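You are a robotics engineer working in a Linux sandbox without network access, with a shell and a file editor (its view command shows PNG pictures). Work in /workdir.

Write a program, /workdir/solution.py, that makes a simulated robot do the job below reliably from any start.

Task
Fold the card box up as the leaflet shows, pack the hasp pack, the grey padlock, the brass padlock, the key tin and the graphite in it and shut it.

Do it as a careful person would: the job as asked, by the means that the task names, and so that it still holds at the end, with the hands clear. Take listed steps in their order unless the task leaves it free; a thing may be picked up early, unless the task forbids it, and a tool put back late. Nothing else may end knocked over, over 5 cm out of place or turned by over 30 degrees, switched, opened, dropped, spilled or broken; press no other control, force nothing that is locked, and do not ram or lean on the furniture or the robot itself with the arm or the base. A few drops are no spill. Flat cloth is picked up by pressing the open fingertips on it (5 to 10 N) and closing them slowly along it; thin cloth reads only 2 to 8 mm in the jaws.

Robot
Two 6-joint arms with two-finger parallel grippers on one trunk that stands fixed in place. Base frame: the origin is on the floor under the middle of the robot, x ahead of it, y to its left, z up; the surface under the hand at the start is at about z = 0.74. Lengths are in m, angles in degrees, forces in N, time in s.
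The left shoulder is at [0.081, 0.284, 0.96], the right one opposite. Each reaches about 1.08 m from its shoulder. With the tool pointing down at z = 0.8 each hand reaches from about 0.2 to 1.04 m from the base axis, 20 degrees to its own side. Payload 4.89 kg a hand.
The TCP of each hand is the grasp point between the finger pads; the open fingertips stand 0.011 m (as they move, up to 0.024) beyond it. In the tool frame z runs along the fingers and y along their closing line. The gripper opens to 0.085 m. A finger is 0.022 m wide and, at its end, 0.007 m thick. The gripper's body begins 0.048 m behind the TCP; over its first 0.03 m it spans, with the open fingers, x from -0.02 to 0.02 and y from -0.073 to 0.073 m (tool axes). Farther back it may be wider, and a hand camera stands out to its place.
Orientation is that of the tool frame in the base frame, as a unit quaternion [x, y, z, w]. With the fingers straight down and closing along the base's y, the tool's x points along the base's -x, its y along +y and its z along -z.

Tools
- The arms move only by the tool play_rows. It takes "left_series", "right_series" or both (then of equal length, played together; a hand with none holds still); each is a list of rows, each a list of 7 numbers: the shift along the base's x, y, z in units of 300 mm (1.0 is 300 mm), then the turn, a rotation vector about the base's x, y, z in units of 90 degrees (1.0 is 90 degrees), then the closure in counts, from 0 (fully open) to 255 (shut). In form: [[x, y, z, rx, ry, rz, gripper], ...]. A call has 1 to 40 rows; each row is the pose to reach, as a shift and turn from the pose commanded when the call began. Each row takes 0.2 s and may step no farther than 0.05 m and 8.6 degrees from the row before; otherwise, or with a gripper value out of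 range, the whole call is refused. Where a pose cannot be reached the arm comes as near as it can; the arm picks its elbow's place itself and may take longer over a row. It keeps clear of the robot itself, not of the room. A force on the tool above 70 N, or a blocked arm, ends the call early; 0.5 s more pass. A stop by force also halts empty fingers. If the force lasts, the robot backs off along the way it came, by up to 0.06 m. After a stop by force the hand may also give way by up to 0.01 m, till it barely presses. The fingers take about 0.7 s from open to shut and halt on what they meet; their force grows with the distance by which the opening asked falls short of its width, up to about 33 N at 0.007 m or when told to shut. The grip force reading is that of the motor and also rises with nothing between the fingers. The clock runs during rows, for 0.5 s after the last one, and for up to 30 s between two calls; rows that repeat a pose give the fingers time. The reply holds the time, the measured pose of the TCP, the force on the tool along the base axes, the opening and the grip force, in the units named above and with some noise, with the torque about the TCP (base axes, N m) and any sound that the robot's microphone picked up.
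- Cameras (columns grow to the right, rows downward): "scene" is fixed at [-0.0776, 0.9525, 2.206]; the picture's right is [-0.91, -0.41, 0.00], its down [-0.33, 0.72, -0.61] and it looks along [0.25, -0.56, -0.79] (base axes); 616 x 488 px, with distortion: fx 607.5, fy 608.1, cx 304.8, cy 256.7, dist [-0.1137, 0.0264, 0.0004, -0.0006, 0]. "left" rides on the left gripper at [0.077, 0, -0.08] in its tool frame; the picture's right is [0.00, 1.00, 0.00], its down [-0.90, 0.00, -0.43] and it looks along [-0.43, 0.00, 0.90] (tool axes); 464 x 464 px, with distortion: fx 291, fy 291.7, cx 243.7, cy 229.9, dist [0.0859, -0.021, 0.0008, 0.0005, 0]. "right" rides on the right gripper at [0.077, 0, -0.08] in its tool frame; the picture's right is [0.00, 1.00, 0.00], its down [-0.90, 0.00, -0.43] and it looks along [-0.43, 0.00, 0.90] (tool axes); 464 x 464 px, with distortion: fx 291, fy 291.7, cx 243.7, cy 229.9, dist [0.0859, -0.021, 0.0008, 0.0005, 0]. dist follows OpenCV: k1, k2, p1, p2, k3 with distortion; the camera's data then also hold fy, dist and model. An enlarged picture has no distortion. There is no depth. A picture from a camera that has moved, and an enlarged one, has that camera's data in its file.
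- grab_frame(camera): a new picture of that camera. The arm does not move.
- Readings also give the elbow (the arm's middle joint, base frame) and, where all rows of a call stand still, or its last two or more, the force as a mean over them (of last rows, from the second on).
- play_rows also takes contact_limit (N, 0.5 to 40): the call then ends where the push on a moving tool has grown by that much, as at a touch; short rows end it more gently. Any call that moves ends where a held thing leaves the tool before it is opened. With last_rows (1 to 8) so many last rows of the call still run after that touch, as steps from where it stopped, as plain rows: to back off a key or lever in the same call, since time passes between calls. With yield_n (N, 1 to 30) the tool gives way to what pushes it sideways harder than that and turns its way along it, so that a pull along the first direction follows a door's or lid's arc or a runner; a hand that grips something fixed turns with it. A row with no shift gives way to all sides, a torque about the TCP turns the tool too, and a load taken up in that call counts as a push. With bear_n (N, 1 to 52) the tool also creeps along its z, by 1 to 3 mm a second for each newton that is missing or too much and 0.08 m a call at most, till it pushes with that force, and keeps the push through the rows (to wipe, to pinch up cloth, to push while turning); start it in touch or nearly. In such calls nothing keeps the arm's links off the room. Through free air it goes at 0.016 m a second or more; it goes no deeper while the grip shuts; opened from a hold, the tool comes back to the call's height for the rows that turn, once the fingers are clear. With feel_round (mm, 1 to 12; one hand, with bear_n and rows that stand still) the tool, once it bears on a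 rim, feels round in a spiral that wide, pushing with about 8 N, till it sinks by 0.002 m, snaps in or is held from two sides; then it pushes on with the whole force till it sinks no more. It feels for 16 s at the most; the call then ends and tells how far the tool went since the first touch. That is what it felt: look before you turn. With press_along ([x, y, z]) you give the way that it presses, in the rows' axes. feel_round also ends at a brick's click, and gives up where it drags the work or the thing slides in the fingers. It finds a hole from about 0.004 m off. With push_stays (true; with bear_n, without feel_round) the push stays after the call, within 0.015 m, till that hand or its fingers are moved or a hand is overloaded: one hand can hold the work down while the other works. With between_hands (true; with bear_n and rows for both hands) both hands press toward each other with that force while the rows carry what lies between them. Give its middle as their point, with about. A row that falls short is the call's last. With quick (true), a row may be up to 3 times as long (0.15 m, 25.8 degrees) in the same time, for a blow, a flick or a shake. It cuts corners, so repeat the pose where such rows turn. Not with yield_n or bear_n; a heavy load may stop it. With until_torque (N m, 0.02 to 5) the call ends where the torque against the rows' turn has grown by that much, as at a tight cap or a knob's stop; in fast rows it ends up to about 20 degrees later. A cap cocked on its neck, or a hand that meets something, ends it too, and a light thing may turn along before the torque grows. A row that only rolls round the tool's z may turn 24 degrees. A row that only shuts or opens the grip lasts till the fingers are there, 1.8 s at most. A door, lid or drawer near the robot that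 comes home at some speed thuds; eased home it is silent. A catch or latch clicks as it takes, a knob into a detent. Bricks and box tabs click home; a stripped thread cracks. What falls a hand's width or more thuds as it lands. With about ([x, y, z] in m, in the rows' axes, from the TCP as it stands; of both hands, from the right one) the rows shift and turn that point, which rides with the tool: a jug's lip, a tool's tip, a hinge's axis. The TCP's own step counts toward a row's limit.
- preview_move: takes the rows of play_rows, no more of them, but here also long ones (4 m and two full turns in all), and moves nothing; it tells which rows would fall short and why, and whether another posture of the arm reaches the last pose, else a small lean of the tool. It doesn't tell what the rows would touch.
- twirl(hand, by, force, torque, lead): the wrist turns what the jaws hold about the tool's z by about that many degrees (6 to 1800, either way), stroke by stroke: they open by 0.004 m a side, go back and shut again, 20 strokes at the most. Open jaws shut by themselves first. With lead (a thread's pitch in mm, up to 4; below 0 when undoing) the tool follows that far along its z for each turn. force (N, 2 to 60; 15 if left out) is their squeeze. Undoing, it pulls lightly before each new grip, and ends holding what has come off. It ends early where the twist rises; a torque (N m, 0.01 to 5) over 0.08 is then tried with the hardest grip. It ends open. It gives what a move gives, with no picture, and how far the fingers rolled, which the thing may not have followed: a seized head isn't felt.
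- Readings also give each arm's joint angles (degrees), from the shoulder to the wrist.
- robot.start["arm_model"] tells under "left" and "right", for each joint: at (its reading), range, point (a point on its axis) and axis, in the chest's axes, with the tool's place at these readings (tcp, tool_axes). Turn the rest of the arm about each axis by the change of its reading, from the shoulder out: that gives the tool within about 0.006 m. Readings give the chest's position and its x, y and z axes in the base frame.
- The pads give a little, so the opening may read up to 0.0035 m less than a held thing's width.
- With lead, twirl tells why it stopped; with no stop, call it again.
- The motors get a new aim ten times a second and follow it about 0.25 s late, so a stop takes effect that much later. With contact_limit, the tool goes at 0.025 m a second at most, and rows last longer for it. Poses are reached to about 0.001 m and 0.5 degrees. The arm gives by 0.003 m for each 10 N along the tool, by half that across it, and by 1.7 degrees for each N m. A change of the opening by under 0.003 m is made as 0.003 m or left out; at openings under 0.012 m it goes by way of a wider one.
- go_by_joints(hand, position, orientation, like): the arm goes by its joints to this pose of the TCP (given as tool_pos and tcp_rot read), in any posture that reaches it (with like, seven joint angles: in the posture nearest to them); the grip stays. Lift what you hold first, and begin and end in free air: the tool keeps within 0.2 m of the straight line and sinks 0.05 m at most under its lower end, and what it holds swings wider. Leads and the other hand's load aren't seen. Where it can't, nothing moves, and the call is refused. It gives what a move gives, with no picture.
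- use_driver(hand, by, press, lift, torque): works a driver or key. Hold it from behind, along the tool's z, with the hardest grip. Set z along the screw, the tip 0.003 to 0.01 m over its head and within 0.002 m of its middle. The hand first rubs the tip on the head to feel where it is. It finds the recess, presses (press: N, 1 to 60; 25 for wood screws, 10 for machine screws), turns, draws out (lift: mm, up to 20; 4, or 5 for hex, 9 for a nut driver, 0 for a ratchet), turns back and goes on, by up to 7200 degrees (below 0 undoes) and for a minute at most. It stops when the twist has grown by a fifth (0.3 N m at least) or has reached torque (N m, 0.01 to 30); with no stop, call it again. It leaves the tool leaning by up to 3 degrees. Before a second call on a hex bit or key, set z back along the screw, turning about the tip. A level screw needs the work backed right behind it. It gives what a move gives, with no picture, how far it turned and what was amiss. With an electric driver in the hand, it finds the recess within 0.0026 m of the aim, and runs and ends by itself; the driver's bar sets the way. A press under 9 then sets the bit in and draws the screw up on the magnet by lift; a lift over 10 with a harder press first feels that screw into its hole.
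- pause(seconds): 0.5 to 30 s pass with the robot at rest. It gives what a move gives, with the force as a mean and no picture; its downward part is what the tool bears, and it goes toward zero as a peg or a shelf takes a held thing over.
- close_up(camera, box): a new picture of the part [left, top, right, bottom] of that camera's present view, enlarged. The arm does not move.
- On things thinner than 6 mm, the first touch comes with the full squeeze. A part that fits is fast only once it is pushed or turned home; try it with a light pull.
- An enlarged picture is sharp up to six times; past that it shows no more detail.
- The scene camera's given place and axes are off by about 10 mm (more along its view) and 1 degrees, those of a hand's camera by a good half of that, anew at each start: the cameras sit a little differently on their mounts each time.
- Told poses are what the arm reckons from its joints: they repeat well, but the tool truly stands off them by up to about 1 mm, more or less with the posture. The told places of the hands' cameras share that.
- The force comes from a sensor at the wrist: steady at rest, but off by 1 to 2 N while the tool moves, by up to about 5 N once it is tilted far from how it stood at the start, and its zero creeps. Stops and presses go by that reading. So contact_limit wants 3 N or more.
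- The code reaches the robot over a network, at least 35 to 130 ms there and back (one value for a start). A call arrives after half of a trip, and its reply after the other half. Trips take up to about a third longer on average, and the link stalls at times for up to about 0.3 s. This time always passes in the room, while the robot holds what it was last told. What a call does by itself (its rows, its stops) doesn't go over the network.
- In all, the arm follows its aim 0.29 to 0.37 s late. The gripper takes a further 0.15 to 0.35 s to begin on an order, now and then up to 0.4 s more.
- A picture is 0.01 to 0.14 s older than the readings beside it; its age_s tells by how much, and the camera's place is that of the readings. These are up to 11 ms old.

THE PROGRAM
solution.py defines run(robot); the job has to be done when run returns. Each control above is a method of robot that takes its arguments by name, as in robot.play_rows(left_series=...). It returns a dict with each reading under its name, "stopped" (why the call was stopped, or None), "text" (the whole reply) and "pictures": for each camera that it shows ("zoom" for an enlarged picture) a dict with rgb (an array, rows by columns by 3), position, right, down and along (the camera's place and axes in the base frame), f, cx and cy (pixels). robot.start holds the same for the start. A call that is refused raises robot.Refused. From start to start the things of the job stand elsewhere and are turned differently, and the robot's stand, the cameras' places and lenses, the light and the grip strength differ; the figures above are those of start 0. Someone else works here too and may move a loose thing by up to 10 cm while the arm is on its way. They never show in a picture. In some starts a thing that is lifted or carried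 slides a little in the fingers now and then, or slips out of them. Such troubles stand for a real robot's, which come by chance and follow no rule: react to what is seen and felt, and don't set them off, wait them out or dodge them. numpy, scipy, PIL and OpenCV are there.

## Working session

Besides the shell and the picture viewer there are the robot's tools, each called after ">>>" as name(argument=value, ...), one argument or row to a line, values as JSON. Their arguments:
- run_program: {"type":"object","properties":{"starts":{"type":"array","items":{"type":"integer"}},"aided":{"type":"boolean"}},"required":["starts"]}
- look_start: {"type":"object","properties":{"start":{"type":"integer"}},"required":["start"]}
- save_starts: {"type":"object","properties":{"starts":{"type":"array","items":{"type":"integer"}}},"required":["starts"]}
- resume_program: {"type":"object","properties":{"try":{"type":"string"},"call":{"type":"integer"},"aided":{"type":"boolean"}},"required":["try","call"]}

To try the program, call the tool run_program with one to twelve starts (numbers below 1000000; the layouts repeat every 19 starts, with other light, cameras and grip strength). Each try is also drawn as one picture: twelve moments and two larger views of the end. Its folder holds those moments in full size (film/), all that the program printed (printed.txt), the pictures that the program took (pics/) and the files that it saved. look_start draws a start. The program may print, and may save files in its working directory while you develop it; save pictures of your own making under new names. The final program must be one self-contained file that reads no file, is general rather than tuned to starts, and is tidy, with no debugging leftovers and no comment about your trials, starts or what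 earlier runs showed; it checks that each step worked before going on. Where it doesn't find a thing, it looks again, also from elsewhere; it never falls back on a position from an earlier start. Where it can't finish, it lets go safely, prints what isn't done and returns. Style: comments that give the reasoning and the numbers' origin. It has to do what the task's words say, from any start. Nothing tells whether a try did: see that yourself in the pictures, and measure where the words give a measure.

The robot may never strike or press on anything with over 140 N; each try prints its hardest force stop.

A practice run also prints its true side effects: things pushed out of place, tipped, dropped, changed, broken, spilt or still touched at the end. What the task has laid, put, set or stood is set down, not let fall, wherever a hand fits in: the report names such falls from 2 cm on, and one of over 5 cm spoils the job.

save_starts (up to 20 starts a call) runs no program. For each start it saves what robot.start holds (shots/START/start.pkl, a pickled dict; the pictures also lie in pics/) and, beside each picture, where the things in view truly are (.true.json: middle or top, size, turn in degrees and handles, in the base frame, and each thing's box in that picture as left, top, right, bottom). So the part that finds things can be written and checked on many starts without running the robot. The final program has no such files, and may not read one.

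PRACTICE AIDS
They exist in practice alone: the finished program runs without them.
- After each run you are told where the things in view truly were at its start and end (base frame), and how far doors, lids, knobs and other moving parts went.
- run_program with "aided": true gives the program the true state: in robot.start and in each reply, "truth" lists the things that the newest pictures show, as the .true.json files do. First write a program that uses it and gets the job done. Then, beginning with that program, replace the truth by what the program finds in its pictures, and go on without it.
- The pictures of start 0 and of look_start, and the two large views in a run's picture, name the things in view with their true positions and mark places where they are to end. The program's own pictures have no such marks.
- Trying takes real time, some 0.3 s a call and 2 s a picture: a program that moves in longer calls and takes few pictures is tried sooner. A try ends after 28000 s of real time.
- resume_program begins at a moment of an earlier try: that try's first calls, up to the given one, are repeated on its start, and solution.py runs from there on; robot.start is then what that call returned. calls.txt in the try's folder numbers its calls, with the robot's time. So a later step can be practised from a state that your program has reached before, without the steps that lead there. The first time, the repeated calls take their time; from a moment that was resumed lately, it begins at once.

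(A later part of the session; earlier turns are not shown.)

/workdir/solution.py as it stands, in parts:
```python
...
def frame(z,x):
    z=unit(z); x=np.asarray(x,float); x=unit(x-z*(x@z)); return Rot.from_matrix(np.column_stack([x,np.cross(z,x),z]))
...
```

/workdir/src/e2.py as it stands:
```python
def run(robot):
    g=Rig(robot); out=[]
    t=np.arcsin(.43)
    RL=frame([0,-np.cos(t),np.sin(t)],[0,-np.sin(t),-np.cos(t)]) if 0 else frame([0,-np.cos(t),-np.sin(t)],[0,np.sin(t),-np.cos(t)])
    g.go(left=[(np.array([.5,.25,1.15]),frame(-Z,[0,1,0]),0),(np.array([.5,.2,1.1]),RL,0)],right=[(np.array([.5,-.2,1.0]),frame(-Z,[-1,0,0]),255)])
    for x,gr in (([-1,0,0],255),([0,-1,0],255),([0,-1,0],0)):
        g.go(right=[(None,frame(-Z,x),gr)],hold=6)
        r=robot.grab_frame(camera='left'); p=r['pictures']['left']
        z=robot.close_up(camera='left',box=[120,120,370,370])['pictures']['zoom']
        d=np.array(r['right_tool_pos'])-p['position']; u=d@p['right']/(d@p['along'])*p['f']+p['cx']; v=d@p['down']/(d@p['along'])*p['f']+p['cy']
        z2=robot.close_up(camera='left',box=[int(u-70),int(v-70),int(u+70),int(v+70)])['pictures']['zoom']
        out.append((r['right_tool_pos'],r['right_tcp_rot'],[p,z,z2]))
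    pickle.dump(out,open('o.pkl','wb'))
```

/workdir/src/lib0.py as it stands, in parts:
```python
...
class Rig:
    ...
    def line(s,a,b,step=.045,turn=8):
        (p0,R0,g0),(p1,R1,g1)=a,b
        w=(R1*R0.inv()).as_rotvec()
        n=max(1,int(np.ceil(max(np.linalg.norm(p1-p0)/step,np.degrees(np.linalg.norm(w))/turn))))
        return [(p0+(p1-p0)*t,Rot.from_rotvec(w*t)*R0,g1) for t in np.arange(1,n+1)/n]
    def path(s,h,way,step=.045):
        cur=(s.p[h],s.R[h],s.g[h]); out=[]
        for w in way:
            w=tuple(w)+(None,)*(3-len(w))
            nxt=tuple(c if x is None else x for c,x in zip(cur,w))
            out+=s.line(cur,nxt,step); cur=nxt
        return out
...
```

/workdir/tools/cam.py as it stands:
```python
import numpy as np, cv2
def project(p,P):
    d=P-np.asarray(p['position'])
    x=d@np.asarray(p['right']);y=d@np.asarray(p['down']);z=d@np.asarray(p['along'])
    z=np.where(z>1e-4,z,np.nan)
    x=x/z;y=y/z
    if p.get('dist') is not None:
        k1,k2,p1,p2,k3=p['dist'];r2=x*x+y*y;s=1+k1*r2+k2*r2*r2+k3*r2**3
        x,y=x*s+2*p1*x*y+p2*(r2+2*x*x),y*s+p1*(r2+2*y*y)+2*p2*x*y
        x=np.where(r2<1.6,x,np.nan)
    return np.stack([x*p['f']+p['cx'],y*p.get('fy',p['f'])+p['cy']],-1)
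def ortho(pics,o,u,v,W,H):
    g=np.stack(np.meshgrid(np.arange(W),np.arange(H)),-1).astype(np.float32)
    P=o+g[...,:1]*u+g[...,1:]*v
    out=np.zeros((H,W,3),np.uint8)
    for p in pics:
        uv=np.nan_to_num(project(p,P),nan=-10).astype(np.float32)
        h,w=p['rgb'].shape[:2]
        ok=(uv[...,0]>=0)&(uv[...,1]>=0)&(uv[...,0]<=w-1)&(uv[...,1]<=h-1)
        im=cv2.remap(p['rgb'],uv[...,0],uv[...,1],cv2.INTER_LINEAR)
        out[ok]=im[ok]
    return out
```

```bash
cd /workdir; python3 -c "
import sys,glob; sys.path.insert(0,'tools')
from cam import *
import pickle
from PIL import Image
o=pickle.load(open(sorted(glob.glob('runs/*/o.pkl'))[-1],'rb'))
ims=[]
for p,q,pics in o:
    print(p,pics[0]['position'],pics[0]['along'])
    s=.0004
    im=ortho(pics,np.array(p)+[-.13,0,.36],np.array([s,0,0]),np.array([0,0,-s]),650,1000)
    im=(255*(im/255.)**.6).astype(np.uint8)
    for k in range(-12,13,2): cv2.line(im,(325+k*25,0),(325+k*25,999),(255,255,0) if k%10==0 else (0,160,160),1) if k%4==0 or k%10==0 else None
    for k in range(0,1000,50): cv2.line(im,(0,k),(20,k),(255,0,0),1); cv2.putText(im,str(int(360-k*.4)),(22,k+4),0,.4,(255,0,0))
    ims.append(im)
Image.fromarray(np.hstack(ims)).save('v/m.png')
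"
```

```text
Traceback (most recent call last):
  File "<string>", line 6, in <module>
    o=pickle.load(open(sorted(glob.glob('runs/*/o.pkl'))[-1],'rb'))
                       ~~~~~~~~~~~~~~~~~~~~~~~~~~~~~~~~~^^^^
IndexError: list index out of range
```

View /workdir/v/m.png

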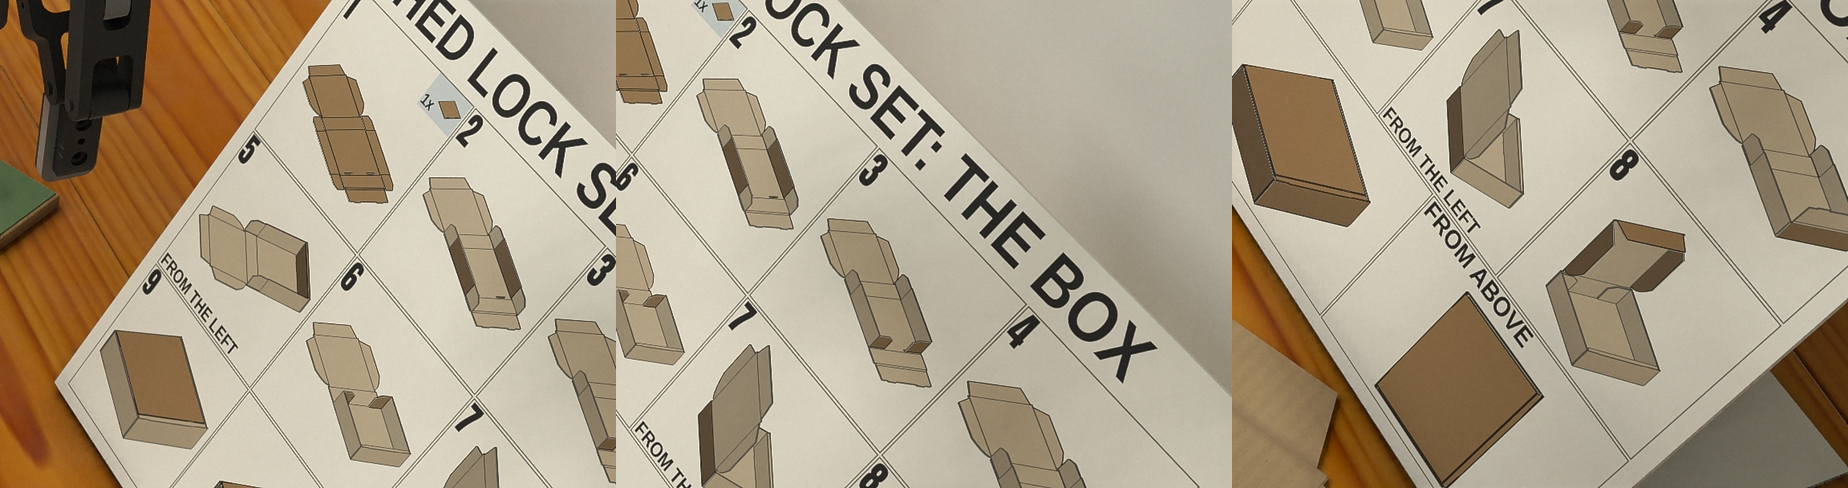

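```bash
cd /workdir; sed -i "s/r=robot.grab_frame(camera='left'); p=r\['pictures'\]\['left'\]/p=robot.grab_frame(camera='left')['pictures']['left']; r=g.last/" src/e2.py; cat src/lib0.py src/e2.py > solution.py
cat > tools/grip.py <<'EOF'
import sys,glob; sys.path.insert(0,'tools')
from cam import *
import pickle
from PIL import Image
o=pickle.load(open(sorted(glob.glob('runs/*/o.pkl'))[-1],'rb'))
ims=[]
for p,q,pics in o:
    print(p,pics[0]['position'],pics[0]['along'])
    s=.0004
    im=ortho(pics,np.array(p)+[-.13,0,.36],np.array([s,0,0]),np.array([0,0,-s]),650,1000)
    im=(255*(im/255.)**.6).astype(np.uint8)
    for k in range(-12,13,4): cv2.line(im,(325+k*25,0),(325+k*25,999),(255,255,0) if k==0 else (0,160,160),1)
    for k in range(0,1000,50): cv2.line(im,(0,k),(20,k),(255,0,0),1); cv2.putText(im,str(int(360-k*.4)),(22,k+4),0,.4,(255,0,0))
    ims.append(im)
Image.fromarray(np.hstack(ims)).save('v/m.png')
EOF
```

```text
(no output)
```

>>> run_program(
  starts=[8],
  aided=true,
)

```text
start 8: the program ran to its end; ended at 15 s after 13 calls; force stops 0; side effects: none; picture: runs/012_start8/film.png
truly, at the start (base frame, m): card box middle [0.492, -0.162, 0.741], turned 179.0 degrees; hasp pack middle [0.557, 0.122, 0.76], turned 105.0 degrees; card box inside top [0.492, -0.164, 0.743], turned 179.0 degrees; grey padlock middle [0.62, 0.22, 0.76], turned 105.0 degrees; brass padlock middle [0.645, 0.135, 0.759], turned 105.0 degrees; key tin middle [0.499, 0.213, 0.76], turned 105.0 degrees; graphite middle [0.488, 0.112, 0.76], turned 105.0 degrees; card box left back ear middle [0.616, -0.278, 0.741], turned to 0.0 degrees (shut 90.0, open 0.0); card box left lid wing middle [0.604, -0.39, 0.741], turned to 0.0 degrees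 (shut 90.0, open 0.0); card box left side middle [0.619, -0.165, 0.741], turned to 0.0 degrees (shut 90.0, open 0.0); card box back wall middle [0.49, -0.276, 0.741], turned to -0.0 degrees (shut 90.0, open 0.0); card box lid middle [0.488, -0.385, 0.741], turned to 0.0 degrees (shut 90.0, open 0.0); box leaflet middle [0.919, -0.169, 0.873], turned -108.0 degrees; card box left front ear middle [0.621, -0.05, 0.741], turned to -0.0 degrees (shut 90.0, open 0.0); shed set board middle [0.559, 0.162, 0.745], turned 105.0 degrees; card box lid flap middle [0.486, -0.489, 0.741], turned to 0.0 degrees (shut 90.0, open 0.0)
truly, at the end (base frame, m): card box middle [0.492, -0.162, 0.741], turned 179.0 degrees; hasp pack middle [0.557, 0.122, 0.76], turned 105.0 degrees; card box inside top [0.492, -0.164, 0.743], turned 179.0 degrees; grey padlock middle [0.62, 0.22, 0.76], turned 105.0 degrees; brass padlock middle [0.645, 0.135, 0.759], turned 105.0 degrees; key tin middle [0.499, 0.213, 0.76], turned 105.0 degrees; graphite middle [0.488, 0.112, 0.76], turned 105.0 degrees; card box back wall middle [0.49, -0.276, 0.741], turned to -0.0 degrees (shut 90.0, open 0.0); card box left side middle [0.619, -0.165, 0.741], turned to 0.0 degrees (shut 90.0, open 0.0); card box right side middle [0.366, -0.16, 0.741], turned to 0.0 degrees (shut 90.0, open 0.0); card box left back ear middle [0.616, -0.278, 0.741], turned to 0.0 degrees (shut 90.0, open 0.0); card box front wall middle [0.495, -0.049, 0.741], turned to -0.0 degrees (shut 90.0, open 0.0); card box right back ear middle [0.364, -0.273, 0.741], turned to 0.0 degrees (shut 90.0, open 0.0); card box wall top middle [0.495, -0.021, 0.741], turned to -0.0 degrees (shut 90.0, open 0.0); card box lid middle [0.488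, -0.385, 0.741], turned to 0.0 degrees (shut 90.0, open 0.0); card box left front ear middle [0.621, -0.05, 0.741], turned to -0.0 degrees (shut 90.0, open 0.0)
truly, parts that move: card box left back ear turns from 90 (shut) to 0 (open) degrees: 0 at the start, 0 to 0 on the way, 0 at the end; card box left lid wing turns from 90 (shut) to 0 (open) degrees: 0 at the start, 0 to 0 on the way, 0 at the end; card box left side turns from 90 (shut) to 0 (open) degrees: 0 at the start, 0 to 0 on the way, 0 at the end; card box back wall turns from 90 (shut) to 0 (open) degrees: -0 at the start, -0 to -0 on the way, -0 at the end; card box lid turns from 90 (shut) to 0 (open) degrees: 0 at the start, 0 to 0 on the way, 0 at the end; card box left front ear turns from 90 (shut) to 0 (open) degrees: -0 at the start, -0 to -0 on the way, -0 at the end; card box lid flap turns from 90 (shut) to 0 (open) degrees: 0 at the start, 0 to 0 on the way, 0 at the end; card box right side turns from 90 (shut) to 0 (open) degrees: 0 at the start, 0 to 0 on the way, 0 at the end
```

```bash
cd /workdir; python3 tools/grip.py
```

```text
[0.4999, -0.2002, 1.0] [0.5011 0.3056 1.0649] [-0.0044 -1.      0.002 ]
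[0.5, -0.2, 1.0001] [0.5011 0.3056 1.0649] [-0.0044 -1.      0.0021]
[0.5, -0.2, 1.0001] [0.5011 0.3056 1.0649] [-0.0044 -1.      0.0021]
```

View /workdir/v/m.png

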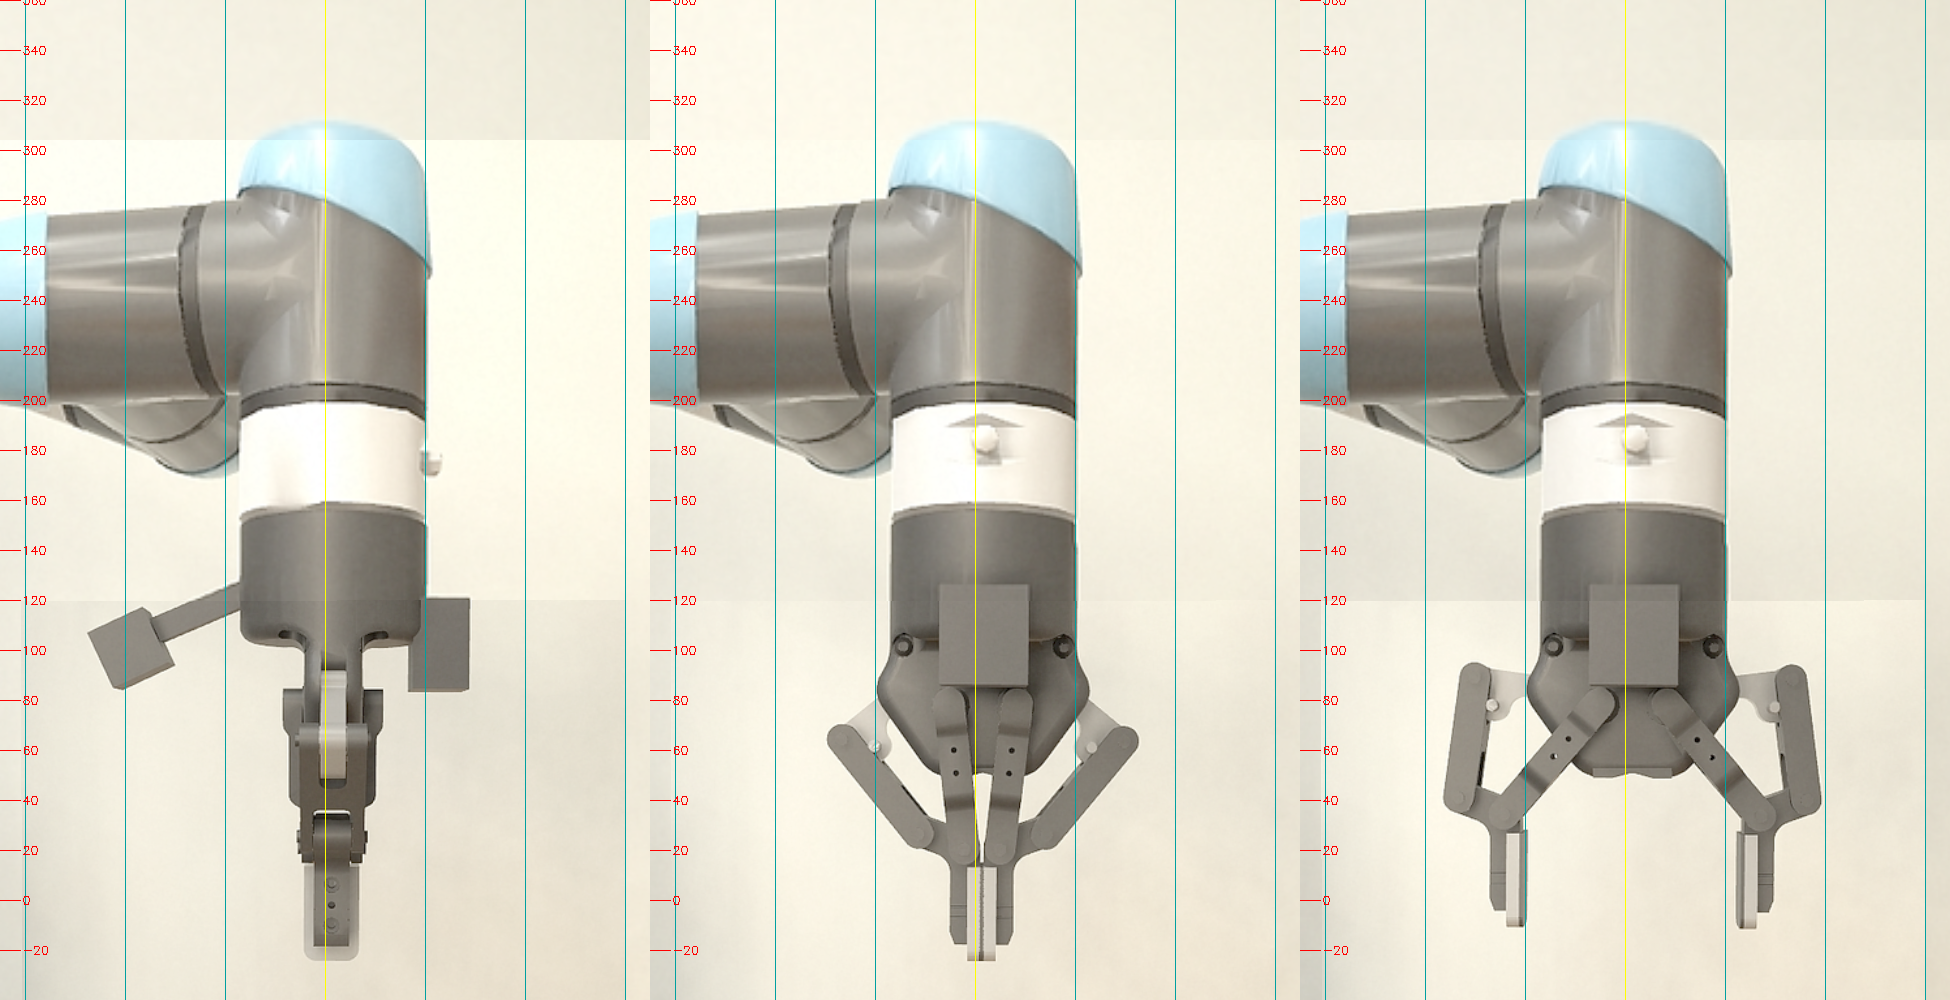

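```bash
cd /workdir
cat > src/a_kin.py <<'EOF'
import numpy as np
import cv2
from scipy.spatial.transform import Rotation

HANDS = ("left", "right")
UP = np.array([0.0, 0.0, 1.0])


class Trouble(Exception):
    """A step did not work out and cannot be mended."""


def unit(v):
    v = np.asarray(v, float)
    return v / np.linalg.norm(v)


def turn(rotvec):
    return cv2.Rodrigues(np.asarray(rotvec, float))[0]


def rotvec(matrix):
    return Rotation.from_matrix(matrix).as_rotvec()


def axes(fingers, camera):
    """Tool axes (columns) with z along `fingers` and the hand camera on the side `camera`."""
    z = unit(fingers)
    x = unit(camera - z * np.dot(camera, z))
    return np.column_stack([x, np.cross(z, x), z])


def tip_reach(gap):
    """How far the fingertips stand beyond the TCP: they swing on a 57.5 mm link,
    from the stated 11 mm when open to 24 mm when shut."""
    return np.sqrt(57.5 ** 2 - (gap / 2 - 5.5) ** 2) - 33.0


def chain(a, b, radius, count):
    return np.column_stack([np.linspace(a, b, count), np.full(count, radius)])


def gripper_balls(gap):
    """Balls (x, y, z, radius; tool frame) that cover the gripper, its camera and its cable box."""
    tip, share = tip_reach(gap), gap / 85
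    parts = [chain((0, 0, -190), (0, 0, -85), 42, 5), chain((45, 0, -115), (80, 0, -101), 25, 3),
             chain((-40, 0, -103), (-40, 0, -103), 27, 1)]
    for side in (-1, 1):
        knuckle = (0, side * (gap / 2 + 21), tip - 51)
        parts += [chain((0, side * (gap / 2 + 3), tip - 10), (0, side * (gap / 2 + 3), tip - 40), 11, 3),
                  chain(knuckle, (0, side * (53 + 8 * share), -64 - 24 * share), 14, 4),
                  chain((0, side * (gap / 2 + 6), tip - 52), (0, side * 13, -78), 19, 3)]
    return np.vstack(parts)


class Arm:
    """Kinematics of one arm, from the model that the robot tells at the start."""
    USED = [0, 1, 3, 4, 5, 6]

    def __init__(self, model, chest):
        self.zero = np.radians(model["at"])[self.USED]
        self.range = np.radians(model["range"])[self.USED]
        self.points = np.array(model["point"])[self.USED] * 1000 + chest
        self.axes = np.array([unit(a) for a in np.array(model["axis"])[self.USED]])
        self.tcp = np.array(model["tcp"]) * 1000 + chest
        self.tool = Rotation.from_matrix(np.array(model["tool_axes"]).T).as_matrix()

    def forward(self, q):
        R, t, points, dirs = np.eye(3), np.zeros(3), [], []
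        for point, axis, change in zip(self.points, self.axes, q - self.zero):
            points.append(R @ point + t)
            dirs.append(R @ axis)
            R = R @ turn(axis * change)
            t = points[-1] - R @ point
        return R @ self.tcp + t, R @ self.tool, np.array(points), np.array(dirs)

    def solve(self, p, R, q):
        """Joint angles next to q that give the pose, or None."""
        for _ in range(40):
            at, tool, points, dirs = self.forward(q)
            error = np.r_[(p - at) / 300, cv2.Rodrigues(R @ tool.T)[0].ravel()]
            if np.abs(error).max() < 1e-3:
                return q
            J = np.hstack([np.cross(dirs, at - points) / 300, dirs]).T
            step = np.linalg.solve(J.T @ J + 1e-4 * np.eye(6), J.T @ error)
            q = q + step * min(1, 0.4 / np.abs(step).max())
        return None

    def within(self, q, margin=np.radians(3)):
        return bool(np.all(q > self.range[:, 0] + margin) and np.all(q < self.range[:, 1] - margin))

    def balls(self, q, gap):
        """Balls (x, y, z, radius; base frame) that cover the arm and its gripper."""
        at, tool, (_, shoulder, elbow, wrist1, wrist2, _), dirs = self.forward(q)
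        inward = unit(wrist2 - wrist1)
        upper = elbow + inward * np.dot(shoulder - elbow, inward)
        wrist3 = at - tool[:, 2] * 242
        hand = gripper_balls(gap)
        hand[:, :3] = hand[:, :3] @ tool.T + at
        return np.vstack([chain(shoulder, upper, 60, 8), chain(upper, elbow, 62, 3), chain(elbow, wrist1, 42, 12),
                          chain(wrist1 - inward * 20, wrist2, 42, 5),
                          chain(wrist2 + unit(wrist2 - wrist3) * 25, wrist3, 42, 5),
                          chain(wrist3 - tool[:, 2] * 28, wrist3 + tool[:, 2] * 30, 42, 3), hand])


def ball_gap(a, b):
    return (np.linalg.norm(a[:, None, :3] - b[None, :, :3], axis=2) - a[:, None, 3] - b[None, :, 3]).min()
EOF
python3 - <<'EOF'
import pickle,time
exec(open('/workdir/src/a_kin.py').read())
s=pickle.load(open('/workdir/shots/8/start.pkl','rb'))
A={h:Arm(s['arm_model'][h],np.array(s['chest position'])*1000) for h in HANDS}
c=np.array([496,-163,740.])
def q(h,p,cam): 
    return A[h].solve(c+p+UP*24,axes(-UP,np.array(cam,float)),A[h].zero)
t=time.time()
ql=q('left',[60-4,30,3],[0,1,0]); print(np.degrees(ql),time.time()-t)
for z in (70,35):
    qr=q('right',[-70,-20,z],[0,-1,0]); print(np.degrees(qr))
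    print(ball_gap(A['left'].balls(ql,0),A['right'].balls(qr,0)))
print(A['right'].forward(np.radians([19.9, 15.3, 146.4, 161.7, 89.9, 21.0]))[0], A['left'].forward(np.radians([38.5, 43.4, 88.0, 131.4, 90.0, -52.5]))[0])
EOF
```

```text
[ 37.90503954  47.86952616  79.17025801 127.03663208  90.00045588
 -52.08631133] 0.0010218620300292969
[ 15.01573264   9.0699584  131.69618311 140.76755805  90.00209605
 -74.98433016]
32.7152635917402
[ 15.01571194  14.26169593 133.30632652 147.56944709  90.00209652
 -74.984349  ]
32.99776480858981
[ 329.27676728 -179.39978881  755.73381255] [ 513.33130759 -111.90587558  767.61380361]
```

```bash
cd /workdir; python3 -c "
import pickle,cv2
import numpy as np
from PIL import Image
m=np.zeros((3*317,5*400,3),np.uint8)
for k,i in enumerate(range(6,19)):
    im=cv2.resize(pickle.load(open(f'shots/{i}/start.pkl','rb'))['pictures']['scene']['rgb'],(400,317),interpolation=cv2.INTER_AREA)
    cv2.putText(im,str(i),(5,25),0,.9,(255,0,0),2)
    m[(k//5)*317:(k//5+1)*317,(k%5)*400:(k%5+1)*400]=im
Image.fromarray(m).save('v/m.png')
"
```

```text
(no output)
```

View /workdir/v/m.png

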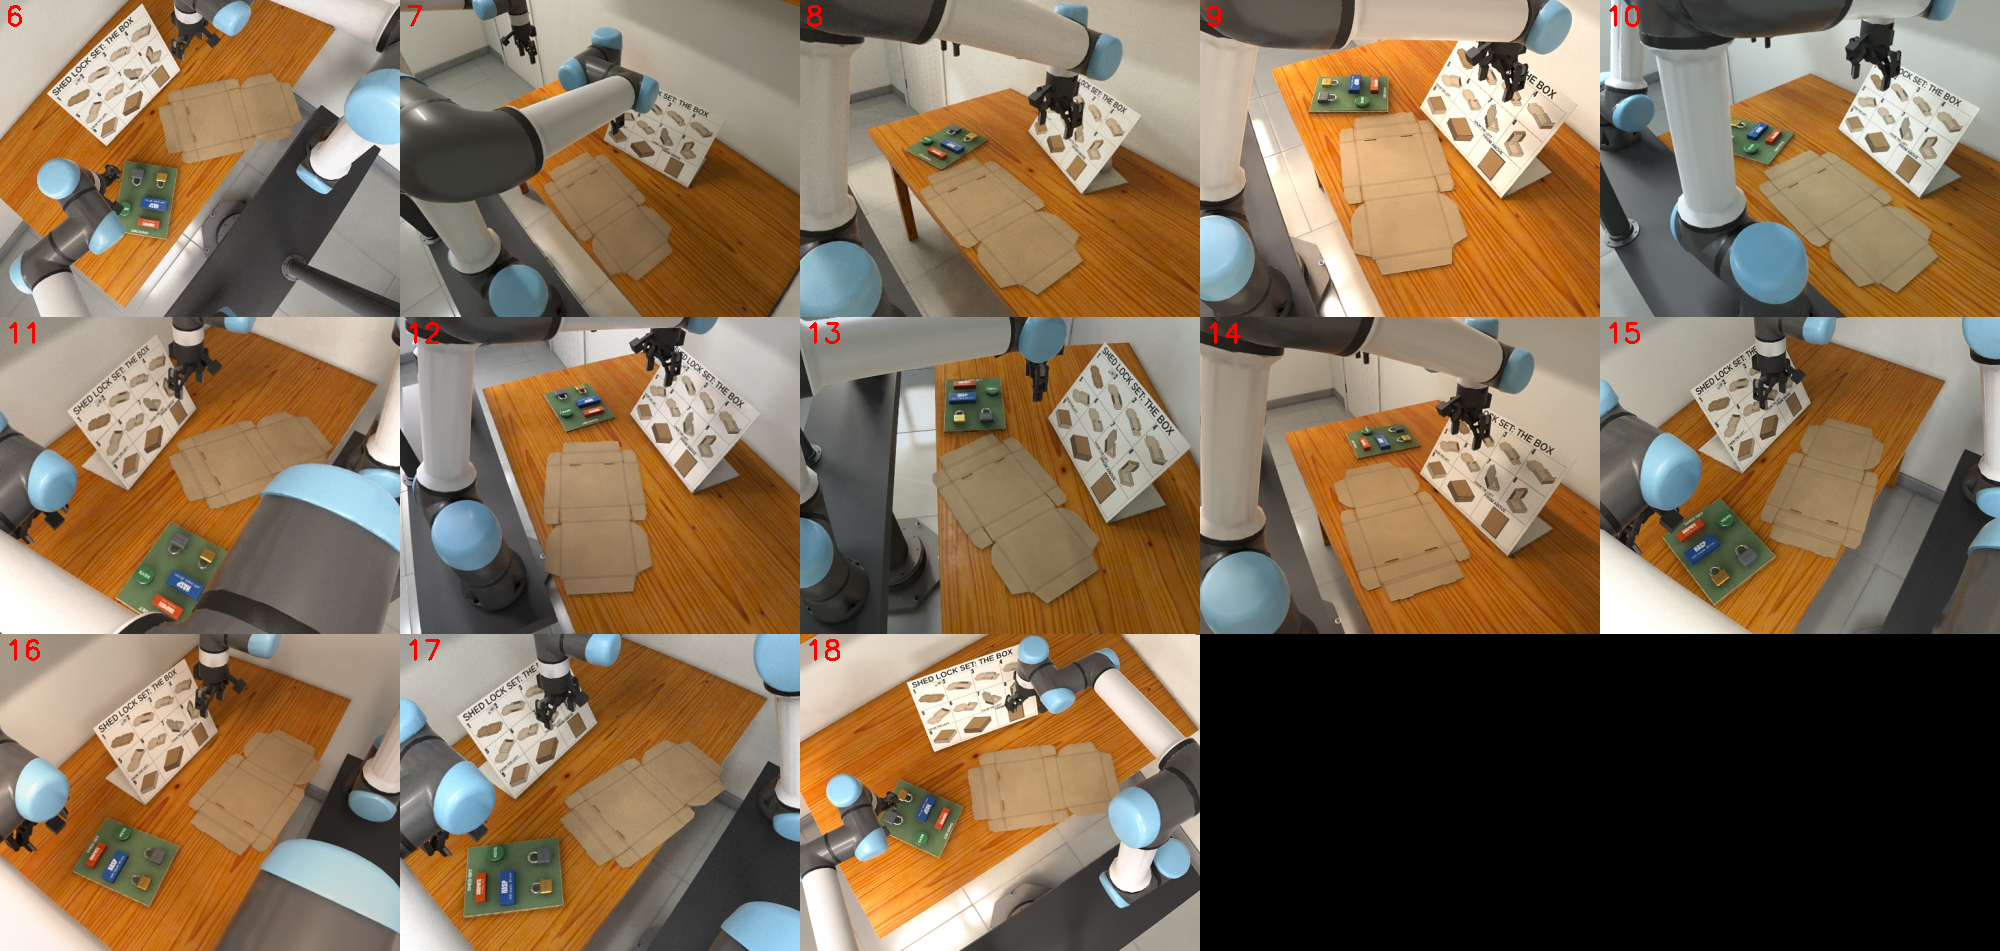

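```bash
cd /workdir; cat > src/b_rig.py <<'EOF'


class Pose:
    """TCP position (mm, base frame), tool axes and jaw opening (mm)."""

    def __init__(self, p, R, gap):
        self.p, self.R, self.gap = np.asarray(p, float), R, gap

    @property
    def tip(self):
        return self.p + self.R[:, 2] * tip_reach(self.gap)

    def moved(self, shift=(0, 0, 0), gap=None):
        return Pose(self.p + shift, self.R, self.gap if gap is None else gap)


class Rig:
    """Both arms, driven by absolute poses instead of rows."""
    ROW_TURN = np.radians(8.3)      # just under the 8.6 degrees that a row may turn

    def __init__(self, robot):
        self.robot, self.reply = robot, robot.start
        chest = np.array(robot.start["chest position"]) * 1000
        self.arms = {h: Arm(MODEL(robot)[h], chest) for h in HANDS}
        self.aim = {h: self.measured(h) for h in HANDS}

    def measured(self, hand):
        return Pose(np.array(self.reply[hand + "_tool_pos"]) * 1000,
                    Rotation.from_quat(self.reply[hand + "_tcp_rot"]).as_matrix(), min(self.opening(hand), 85))

    def opening(self, hand):
        return self.reply[hand + "_finger_gap"] * 1000

    def force(self, hand):
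        return np.array(self.reply.get(hand + "_mean force", self.reply[hand + "_contact_force"]), float)

    def joints(self, hand):
        return np.radians(self.reply[hand + "_joint angles"])[Arm.USED]

    def settle(self, hand):
        """Take the measured pose as the aim, after the robot has chosen the aim itself."""
        self.aim[hand] = self.measured(hand).moved(gap=self.aim[hand].gap)

    def line(self, hand, a, b, q, step):
        """Rows from pose a to pose b and their joint angles. The wrist rolls whichever way round
        its last joint allows."""
        arm = self.arms[hand]
        across = np.cross(a.R[:, 2], b.R[:, 2])
        swing = across / max(np.linalg.norm(across), 1e-9) * np.arccos(np.clip(a.R[:, 2] @ b.R[:, 2], -1, 1))
        short = rotvec((turn(swing) @ a.R).T @ b.R)[2]
        for roll in (short, short - np.copysign(2 * np.pi, short)):
            count = max(np.linalg.norm(b.p - a.p) / step, np.hypot(np.linalg.norm(swing), roll) / self.ROW_TURN)
            count = max(1, int(np.ceil(count - 1e-6)))
            poses, angles, now = [], [], q
            for t in np.arange(1, count + 1) / count:
                pose = Pose(a.p + (b.p - a.p) * t, turn(swing * t) @ a.R @ turn(UP * roll * t),
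                            a.gap + (b.gap - a.gap) * t)
                now = arm.solve(pose.p, pose.R, now)
                if now is None or not arm.within(now):
                    break
                poses.append(pose)
                angles.append(now)
            else:
                return poses, angles
        raise Trouble(f"the {hand} arm cannot reach {np.round(b.p)}")

    def trace(self, hand, way, step, start=None, q=None):
        poses, angles = [start or self.aim[hand]], [self.joints(hand) if q is None else q]
        for goal in way:
            more_poses, more_angles = self.line(hand, poses[-1], goal, angles[-1], step)
            poses += more_poses
            angles += more_angles
        return poses[1:], angles[1:]

    def move(self, ways, step=45, rest=0, **options):
        """Run each hand along its list of poses, `step` mm a row, then stand for `rest` rows.
        Gives the robot's reason if it stopped early."""
        traces = {h: self.trace(h, way, step) for h, way in ways.items()}
        count = max(len(poses) for poses, _ in traces.values()) + rest
        rows = {h: poses + poses[-1:] * (count - len(poses)) for h, (poses, _) in traces.items()}
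        self.guard(traces, count)
        first = 0
        while first < count:
            last = min(first + 40, count)
            # A call ends before it has turned a hand by half a turn, where a rotation vector flips.
            while any(np.linalg.norm(rotvec(pose.R @ self.aim[h].R.T)) > 2.9
                      for h in rows for pose in rows[h][first:last]):
                last -= 1
            series = {h + "_series": [self.row(h, pose) for pose in rows[h][first:last]] for h in rows}
            self.reply = self.robot.play_rows(**series, **options)
            self.aim.update({h: rows[h][last - 1] for h in rows})
            if self.reply["stopped"]:
                for h in rows:
                    self.settle(h)
                return self.reply["stopped"]
            first = last
        return None

    def row(self, hand, pose):
        aim = self.aim[hand]
        return [*map(float, (pose.p - aim.p) / 300), *map(float, rotvec(pose.R @ aim.R.T) / (np.pi / 2)),
                int(round(np.clip(255 * (1 - pose.gap / 85), 0, 255)))]

    def guard(self, traces, count):
        worst = 1e9
        for i in range(count):
            balls = []
            for h in HANDS:
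                poses, angles = traces.get(h, ([self.aim[h]], [self.joints(h)]))
                k = min(i, len(poses) - 1)
                balls.append(self.arms[h].balls(angles[k], poses[k].gap))
            worst = min(worst, ball_gap(*balls))
        if worst < 15:
            log("   !! arms gap", round(worst))
        if worst < 0:
            raise Trouble("the arms would touch each other")


class Frame:
    """The box's own frame: origin on the table under the middle of its floor, y toward the front wall
    and x toward the side that is farther from the robot. The blank is symmetric in x, so a blank that
    lies turned round simply gets a mirrored frame."""

    def __init__(self, x, y, heading, height, mirrored=None):
        self.origin = np.array([x, y, height], float)
        self.heading = heading
        front = np.array([np.cos(heading), np.sin(heading), 0])
        self.mirrored = bool(front[1] < 0) if mirrored is None else mirrored
        self.axes = np.array([np.cross(front, UP) * (-1 if self.mirrored else 1), front, UP])

    def point(self, p):
        return self.origin + np.asarray(p, float) @ self.axes

    def vector(self, v):
        return np.asarray(v, float) @ self.axes

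    def local(self, p):
        return (np.asarray(p, float) - self.origin) @ self.axes.T

    def pose(self, tip, camera, lean=(0, 0), gap=0):
        """The pose with the middle of the fingertips at `tip`, the hand leaning toward x and y by
        `lean` (degrees) and its camera on the side `camera`."""
        fingers = -self.vector([*np.tan(np.radians(lean)), 1])
        R = axes(fingers, self.vector([*camera, 0]))
        return Pose(self.point(tip) - R[:, 2] * tip_reach(gap), R, gap)
EOF
cat > src/dev1.py <<'EOF'

import pickle, time
np.set_printoptions(precision=1,suppress=True,linewidth=200)
LOG=open('log.txt','w')
def log(*a): print(*a,file=LOG,flush=True)
def MODEL(robot): return robot.start.get('arm_model') or ARM_MODEL
NAMES={'':'base','lid':'lid','lid flap':'tuck'}
def truth(robot,cams=('scene','left','right')):
    d={}
    for c in cams:
        for t in robot.grab_frame(camera=c).get('truth',[]): d[t['name']]=t
    return d
def true_frame(d):
    ps=[];ls=[]
    L={'card box front wall':(0,89),'card box back wall':(0,-89),'card box left side':(101.3,0),'card box right side':(-101.3,0)}
    for n,l in L.items():
        if n in d: ps.append(d[n]['pivot'][:2]); ls.append(l)
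    if 'card box' in d: ps.append(d['card box']['centre'][:2]); ls.append((0,0))
    if 'card box lid' in d and 'card box back wall' in d and abs(d['card box back wall']['now'])<3:
        ps.append(d['card box lid']['pivot'][:2]); ls.append((0,-138.4))
        if abs(d['card box lid']['now'])<3: ps.append(d['card box lid']['centre'][:2]); ls.append((0,-222.7))
    P=np.array(ps)@[1,1j]*1000; Lc=np.array(ls)@[1,1j]
    r=np.sum((P-P.mean())*np.conj(Lc-Lc.mean())); r/=abs(r); o=P.mean()-r*Lc.mean()
    return Frame(o.real,o.imag,np.angle(r)+np.pi/2,740)
class Dev:
    def __init__(s,job): s.job=job; s.k=0; s.known={}
    def show(s,tag,pic=False,cams=('scene','left','right')):
        j=s.job; g=j.rig; d=truth(g.robot,cams); out=[]
        for n,t in d.items():
            if n.startswith('card box') and 'now' in t:
                m=n[9:]; m=NAMES.get(m) or ''.join(w[0] for w in m.split())
                if abs(t['now']-s.known.get(m,0))>.7: out.append(f"{m}={t['now']:.0f}"); s.known[m]=t['now']
        b=d.get('card box'); B=j.box
        pos='' if b is None else f"at{B.local(np.array(b['centre'])*1000)} tilt{b['tilt']}"
        log(f"[{g.reply['clock']:.0f}s]",tag,'FL',B.axes@g.force('left'),'FR',B.axes@g.force('right'),pos,' '.join(out),(g.reply['stopped'] or '')[:90],*[l for l in g.reply['text'].split('\n') if 'sound' in l or 'heard' in l or 'click' in l])
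        if pic: s.pic(tag)
        return d
    def pic(s,tag,at=(0,0,30),half=190):
        j=s.job; r=j.rig.robot; p=r.grab_frame(camera='scene')['pictures']['scene']
        v=j.box.point(at)/1000-p['position']; z=v@p['along']; u=v@p['right']/z*p['f']+p['cx']; w=v@p['down']/z*p['f']+p['cy']; h=half/1000/z*p['f']
        im=r.close_up(camera='scene',box=[int(max(0,u-h)),int(max(0,w-h*.79)),int(min(616,u+h)),int(min(488,w+h*.79))])['pictures']['zoom']['rgb']
        im=np.array(im); cv2.putText(im,tag,(5,22),0,.7,(255,0,0),2)
        cv2.imwrite(f'dbg{s.k:02d}.jpg',im[...,::-1]); s.k+=1
EOF
cat > src/f_job.py <<'EOF'


def sweep(a, b, step):
    return np.radians(np.linspace(a, b, int(abs(b - a) / step) + 2))


class Job:
    def __init__(self, robot):
        self.rig = Rig(robot)
        self.dev = Dev(self)
        self.locate()
        self.front, self.back = HANDS[::-1] if self.box.mirrored else HANDS

    def locate(self):
        self.box = true_frame(truth(self.rig.robot))

    def go(self, ways, **options):
        stop = self.rig.move(ways, **options)
        if stop:
            raise Trouble(stop)

    def over(self, pose, height=110):
        return pose.moved(UP * max(0, self.box.origin[2] + height - pose.tip[2]))

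    def travel(self, goals, height=110):
        self.go({h: [self.over(self.rig.aim[h], height), self.over(goal, height), goal] for h, goal in goals.items()})

    def press(self, hand, newtons=35):
        aim = self.rig.aim[hand]
        down = aim.moved(-UP * (aim.tip[2] - self.box.origin[2] + 2))
        self.go({hand: [down]}, step=4)
        self.go({hand: [down]}, rest=2, bear_n=newtons, push_stays=True)
        self.rig.settle(hand)

    def release(self, hand):
        self.go({hand: [self.rig.aim[hand].moved(UP * 25)]}, step=13, rest=1)
        self.rig.settle(hand)

    def flap_pose(self, hinge, out, camera, lean):
        def at(outward, height):
            return self.box.pose([*(np.array(hinge) + np.array(out) * outward), height], camera, lean)
        return at

    def pry(self, hand, at, length, angle):
        self.go({hand: [at(length + 10, 0.5), at(length + 5.7 - 8, 0.5)]}, step=4)
        self.go({hand: [at(5.7 + (length - 8 + 3 * a) * np.cos(a), 0.5 + (length - 8 * a + 4 * a * a) * np.sin(a))
                        for a in sweep(5, angle, 5)]}, step=8)

    def bend(self, hand, at, length, start, peak, hold):
        def against(a):
            if a <= np.pi / 2:
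                return at(12.7 + length * np.cos(a) + 1.5 * np.sin(a), max(1, length * np.sin(a) - 18))
            r = length - 12
            return at(12.7 + r * np.cos(a) + 1.5 * np.sin(a), r * np.sin(a) - 1.5 * np.cos(a) - 5)
        self.go({hand: [against(a) for a in sweep(start, peak, 8)]}, step=10, rest=hold)
        self.dev.show('peak', cams=['scene'])
        self.go({hand: [against(a) for a in sweep(peak, peak * 0.42, 12)]}, step=14)

    def side(self, s):
        worker, holder = self.back, self.front
        at = self.flap_pose((s * 101.3, -25), (s, 0), (0, -1), (0, -8))
        self.travel({holder: self.box.pose((-s * 45, 40, 10), (0, 1), (0, 8), 50), worker: at(62, 8)})
        self.press(holder)
        self.pry(worker, at, 49.5, 60)
        self.dev.show('pried', cams=['scene'])
        self.go({worker: [at(48, 44), at(66, 30), at(68, 3)]}, step=10)
        self.dev.show('off', cams=['scene'])
        self.bend(worker, at, 49.5, 18, 135, 10)
        self.go({worker: [self.over(self.rig.aim[worker])]})
        self.release(holder)
        self.dev.show('side', True)

    def ear(self, hand, s, e, lean):
        def at(a):
            along, normal = np.array([-s * np.sin(a), e * np.cos(a)]), np.array([s * np.cos(a), e * np.sin(a)])
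            return self.box.pose([*(np.array([s * 106, e * 86]) + along * 42 + normal * 14.5), 22], (0, e), lean)
        self.travel({hand: at(np.radians(-25))}, 75)
        self.go({hand: [at(a) for a in sweep(-25, 170, 12)]}, step=12, rest=8)
        self.dev.show('ear peak', True)
        self.go({hand: [at(a) for a in sweep(170, 75, 20)] + [self.over(at(np.radians(75)), 75)]}, step=20)
        self.dev.show('ear', True)

    def front_ears(self):
        self.locate()
        self.travel({self.back: self.box.pose((0, -60, 10), (0, -1), (0, -12), 60),
                     self.front: self.box.pose((0, 140, 110), (0, 1))})
        self.press(self.back)
        for s in (1, -1):
            self.ear(self.front, s, 1, (0, 0))
EOF
cat > src/m.py <<'EOF'

def run(robot):
    j=Job(robot)
    try:
        j.side(-1); j.locate(); j.side(1); j.front_ears()
    except Trouble as e:
        log('TROUBLE',e); j.dev.show('trouble',True)
EOF
cat > tools/build.py <<'EOF'
import sys,pickle,glob
st=int(sys.argv[1]) if len(sys.argv)>1 else 17
src=''.join(open(f).read() for f in sorted(glob.glob('/workdir/src/[a-h]_*.py')))
src+=open('/workdir/src/dev1.py').read()
src+='\nARM_MODEL=%r\n'%pickle.load(open(f'/workdir/shots/{st}/start.pkl','rb'))['arm_model']
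src+=open('/workdir/src/m.py').read()
compile(src,'s','exec')
open('/workdir/solution.py','w').write(src)
EOF
cat > tools/last.py <<'EOF'
import sys,glob,cv2,numpy as np,os
d=sorted(glob.glob('/workdir/runs/*/'))[-1]
print(d,len(open(d+'calls.txt').readlines()),'calls'); print(open(d+'log.txt').read())
fs=sorted(glob.glob(d+'dbg*.jpg'))
if len(sys.argv)>1: fs=[fs[int(i)] for i in sys.argv[1:]]
fs=fs[-12:]
if fs:
    c=3 if len(fs)<=6 else 4; w,h=(520,412) if c==3 else (440,348)
    m=np.zeros((h*((len(fs)+c-1)//c),w*min(c,len(fs)),3),np.uint8)
    for k,f in enumerate(fs): m[k//c*h:k//c*h+h,k%c*w:k%c*w+w]=cv2.resize(cv2.imread(f),(w,h),interpolation=cv2.INTER_AREA)
    cv2.imwrite('/workdir/v/m.png',m)
os.system('date')
EOF
python3 tools/build.py 17
```

```text
(no output)
```

>>> run_program(
  starts=[17],
  aided=true,
)

```text
start 17: the program ran to its end; ended at 27 s after 21 calls; force stops 0; side effects: none; picture: runs/013_start17/film.png
truly, at the start (base frame, m): card box middle [0.435, -0.168, 0.741], turned 166.0 degrees; hasp pack middle [0.537, 0.242, 0.76], turned -45.0 degrees; card box inside top [0.434, -0.17, 0.743], turned 166.0 degrees; grey padlock middle [0.533, 0.126, 0.76], turned -45.0 degrees; brass padlock middle [0.469, 0.186, 0.759], turned -45.0 degrees; key tin middle [0.634, 0.193, 0.76], turned -45.0 degrees; graphite middle [0.592, 0.286, 0.76], turned -45.0 degrees; box leaflet middle [0.832, -0.185, 0.873], turned -89.0 degrees; card box left front ear middle [0.585, -0.088, 0.741], turned to -0.0 degrees (shut 90.0, open 0.0); card box left side middle [0.557, -0.199, 0.741], turned to 0.0 degrees (shut 90.0, open 0.0); card box left back ear middle [0.529, -0.309, 0.741], turned to 0.0 degrees (shut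 90.0, open 0.0); shed set board middle [0.556, 0.207, 0.745], turned -45.0 degrees; card box front wall middle [0.463, -0.058, 0.741], turned to -0.0 degrees (shut 90.0, open 0.0); card box wall top middle [0.469, -0.031, 0.741], turned to -0.0 degrees (shut 90.0, open 0.0); card box inner wall middle [0.476, -0.004, 0.741], turned to -0.0 degrees (shut 90.0, open 0.0); card box back wall middle [0.407, -0.279, 0.741], turned to -0.0 degrees (shut 90.0, open 0.0)
truly, at the end (base frame, m): card box middle [0.437, -0.17, 0.742], turned 166.0 degrees; hasp pack middle [0.537, 0.242, 0.76], turned -45.0 degrees; card box inside top [0.437, -0.172, 0.743], turned 166.0 degrees; grey padlock middle [0.533, 0.126, 0.76], turned -45.0 degrees; brass padlock middle [0.469, 0.186, 0.759], turned -45.0 degrees; key tin middle [0.634, 0.193, 0.76], turned -45.0 degrees; graphite middle [0.592, 0.286, 0.76], turned -45.0 degrees; card box front wall middle [0.464, -0.06, 0.742], turned to 0.0 degrees (shut 90.0, open 0.0); card box left side middle [0.56, -0.2, 0.742], turned to 0.0 degrees (shut 90.0, open 0.0); card box wall top middle [0.471, -0.033, 0.742], turned to -0.0 degrees (shut 90.0, open 0.0); card box left front ear middle [0.587, -0.089, 0.742], turned to 0.0 degrees (shut 90.0, open 0.0); card box right side middle [0.315, -0.141, 0.742], turned to 0.0 degrees (shut 90.0, open 0.0); card box inner wall middle [0.477, -0.006, 0.742], turned to -0.0 degrees (shut 90.0, open 0.0); card box right back ear middle [0.288, -0.251, 0.742], turned to 0.0 degrees (shut 90.0, open 0.0); card box back wall middle [0.411, -0.281, 0.741], turned to -0.0 degrees (shut 90.0, open 0.0); card box left back ear middle [0.533, -0.31, 0.742], turned to 0.0 degrees (shut 90.0, open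 0.0)
truly, parts that move: card box left front ear turns from 90 (shut) to 0 (open) degrees: -0 at the start, -0 to -0 on the way, 0 at the end; card box left side turns from 90 (shut) to 0 (open) degrees: 0 at the start, 0 to 0 on the way, 0 at the end; card box left back ear turns from 90 (shut) to 0 (open) degrees: 0 at the start, 0 to 0 on the way, 0 at the end; card box front wall turns from 90 (shut) to 0 (open) degrees: -0 at the start, -0 to -0 on the way, 0 at the end; card box wall top turns from 90 (shut) to 0 (open) degrees: -0 at the start, -0 to -0 on the way, -0 at the end; card box inner wall turns from 90 (shut) to 0 (open) degrees: -0 at the start, -0 to -0 on the way, -0 at the end; card box back wall turns from 90 (shut) to 0 (open) degrees: -0 at the start, -0 to -0 on the way, -0 at the end; card box right side turns from 90 (shut) to 0 (open) degrees: -0 at the start, -0 to -0 on the way, 0 at the end
```

```bash
cd /workdir; python3 tools/last.py
```

```text
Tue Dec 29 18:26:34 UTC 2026
/workdir/runs/013_start17/ 21 calls
[12s] pried FL [-2.5  5.7 34.4] FR [-0.3  0.3  0.1] at[ 3.4 -0.9  1. ] tilt0  
[15s] off FL [-2.4  5.5 34.4] FR [-0.1  0.1 -0.3] at[ 3.4 -0.9  1. ] tilt0  
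[21s] peak FL [-2.5  5.2 34.4] FR [ 0.4  0.4 -0.2] at[ 3.4 -0.9  1. ] tilt0  
TROUBLE stopped in row 3 (left hand): the held thing left the tool; the commanded pose is now the measured one
[26s] trouble FL [-0.3 -0.2 -1.2] FR [-0.6 -0.2 -0.2] at[ 2.4 -1.2  2. ] tilt0  stopped in row 3 (left hand): the held thing left the tool; the commanded pose is now the 
```

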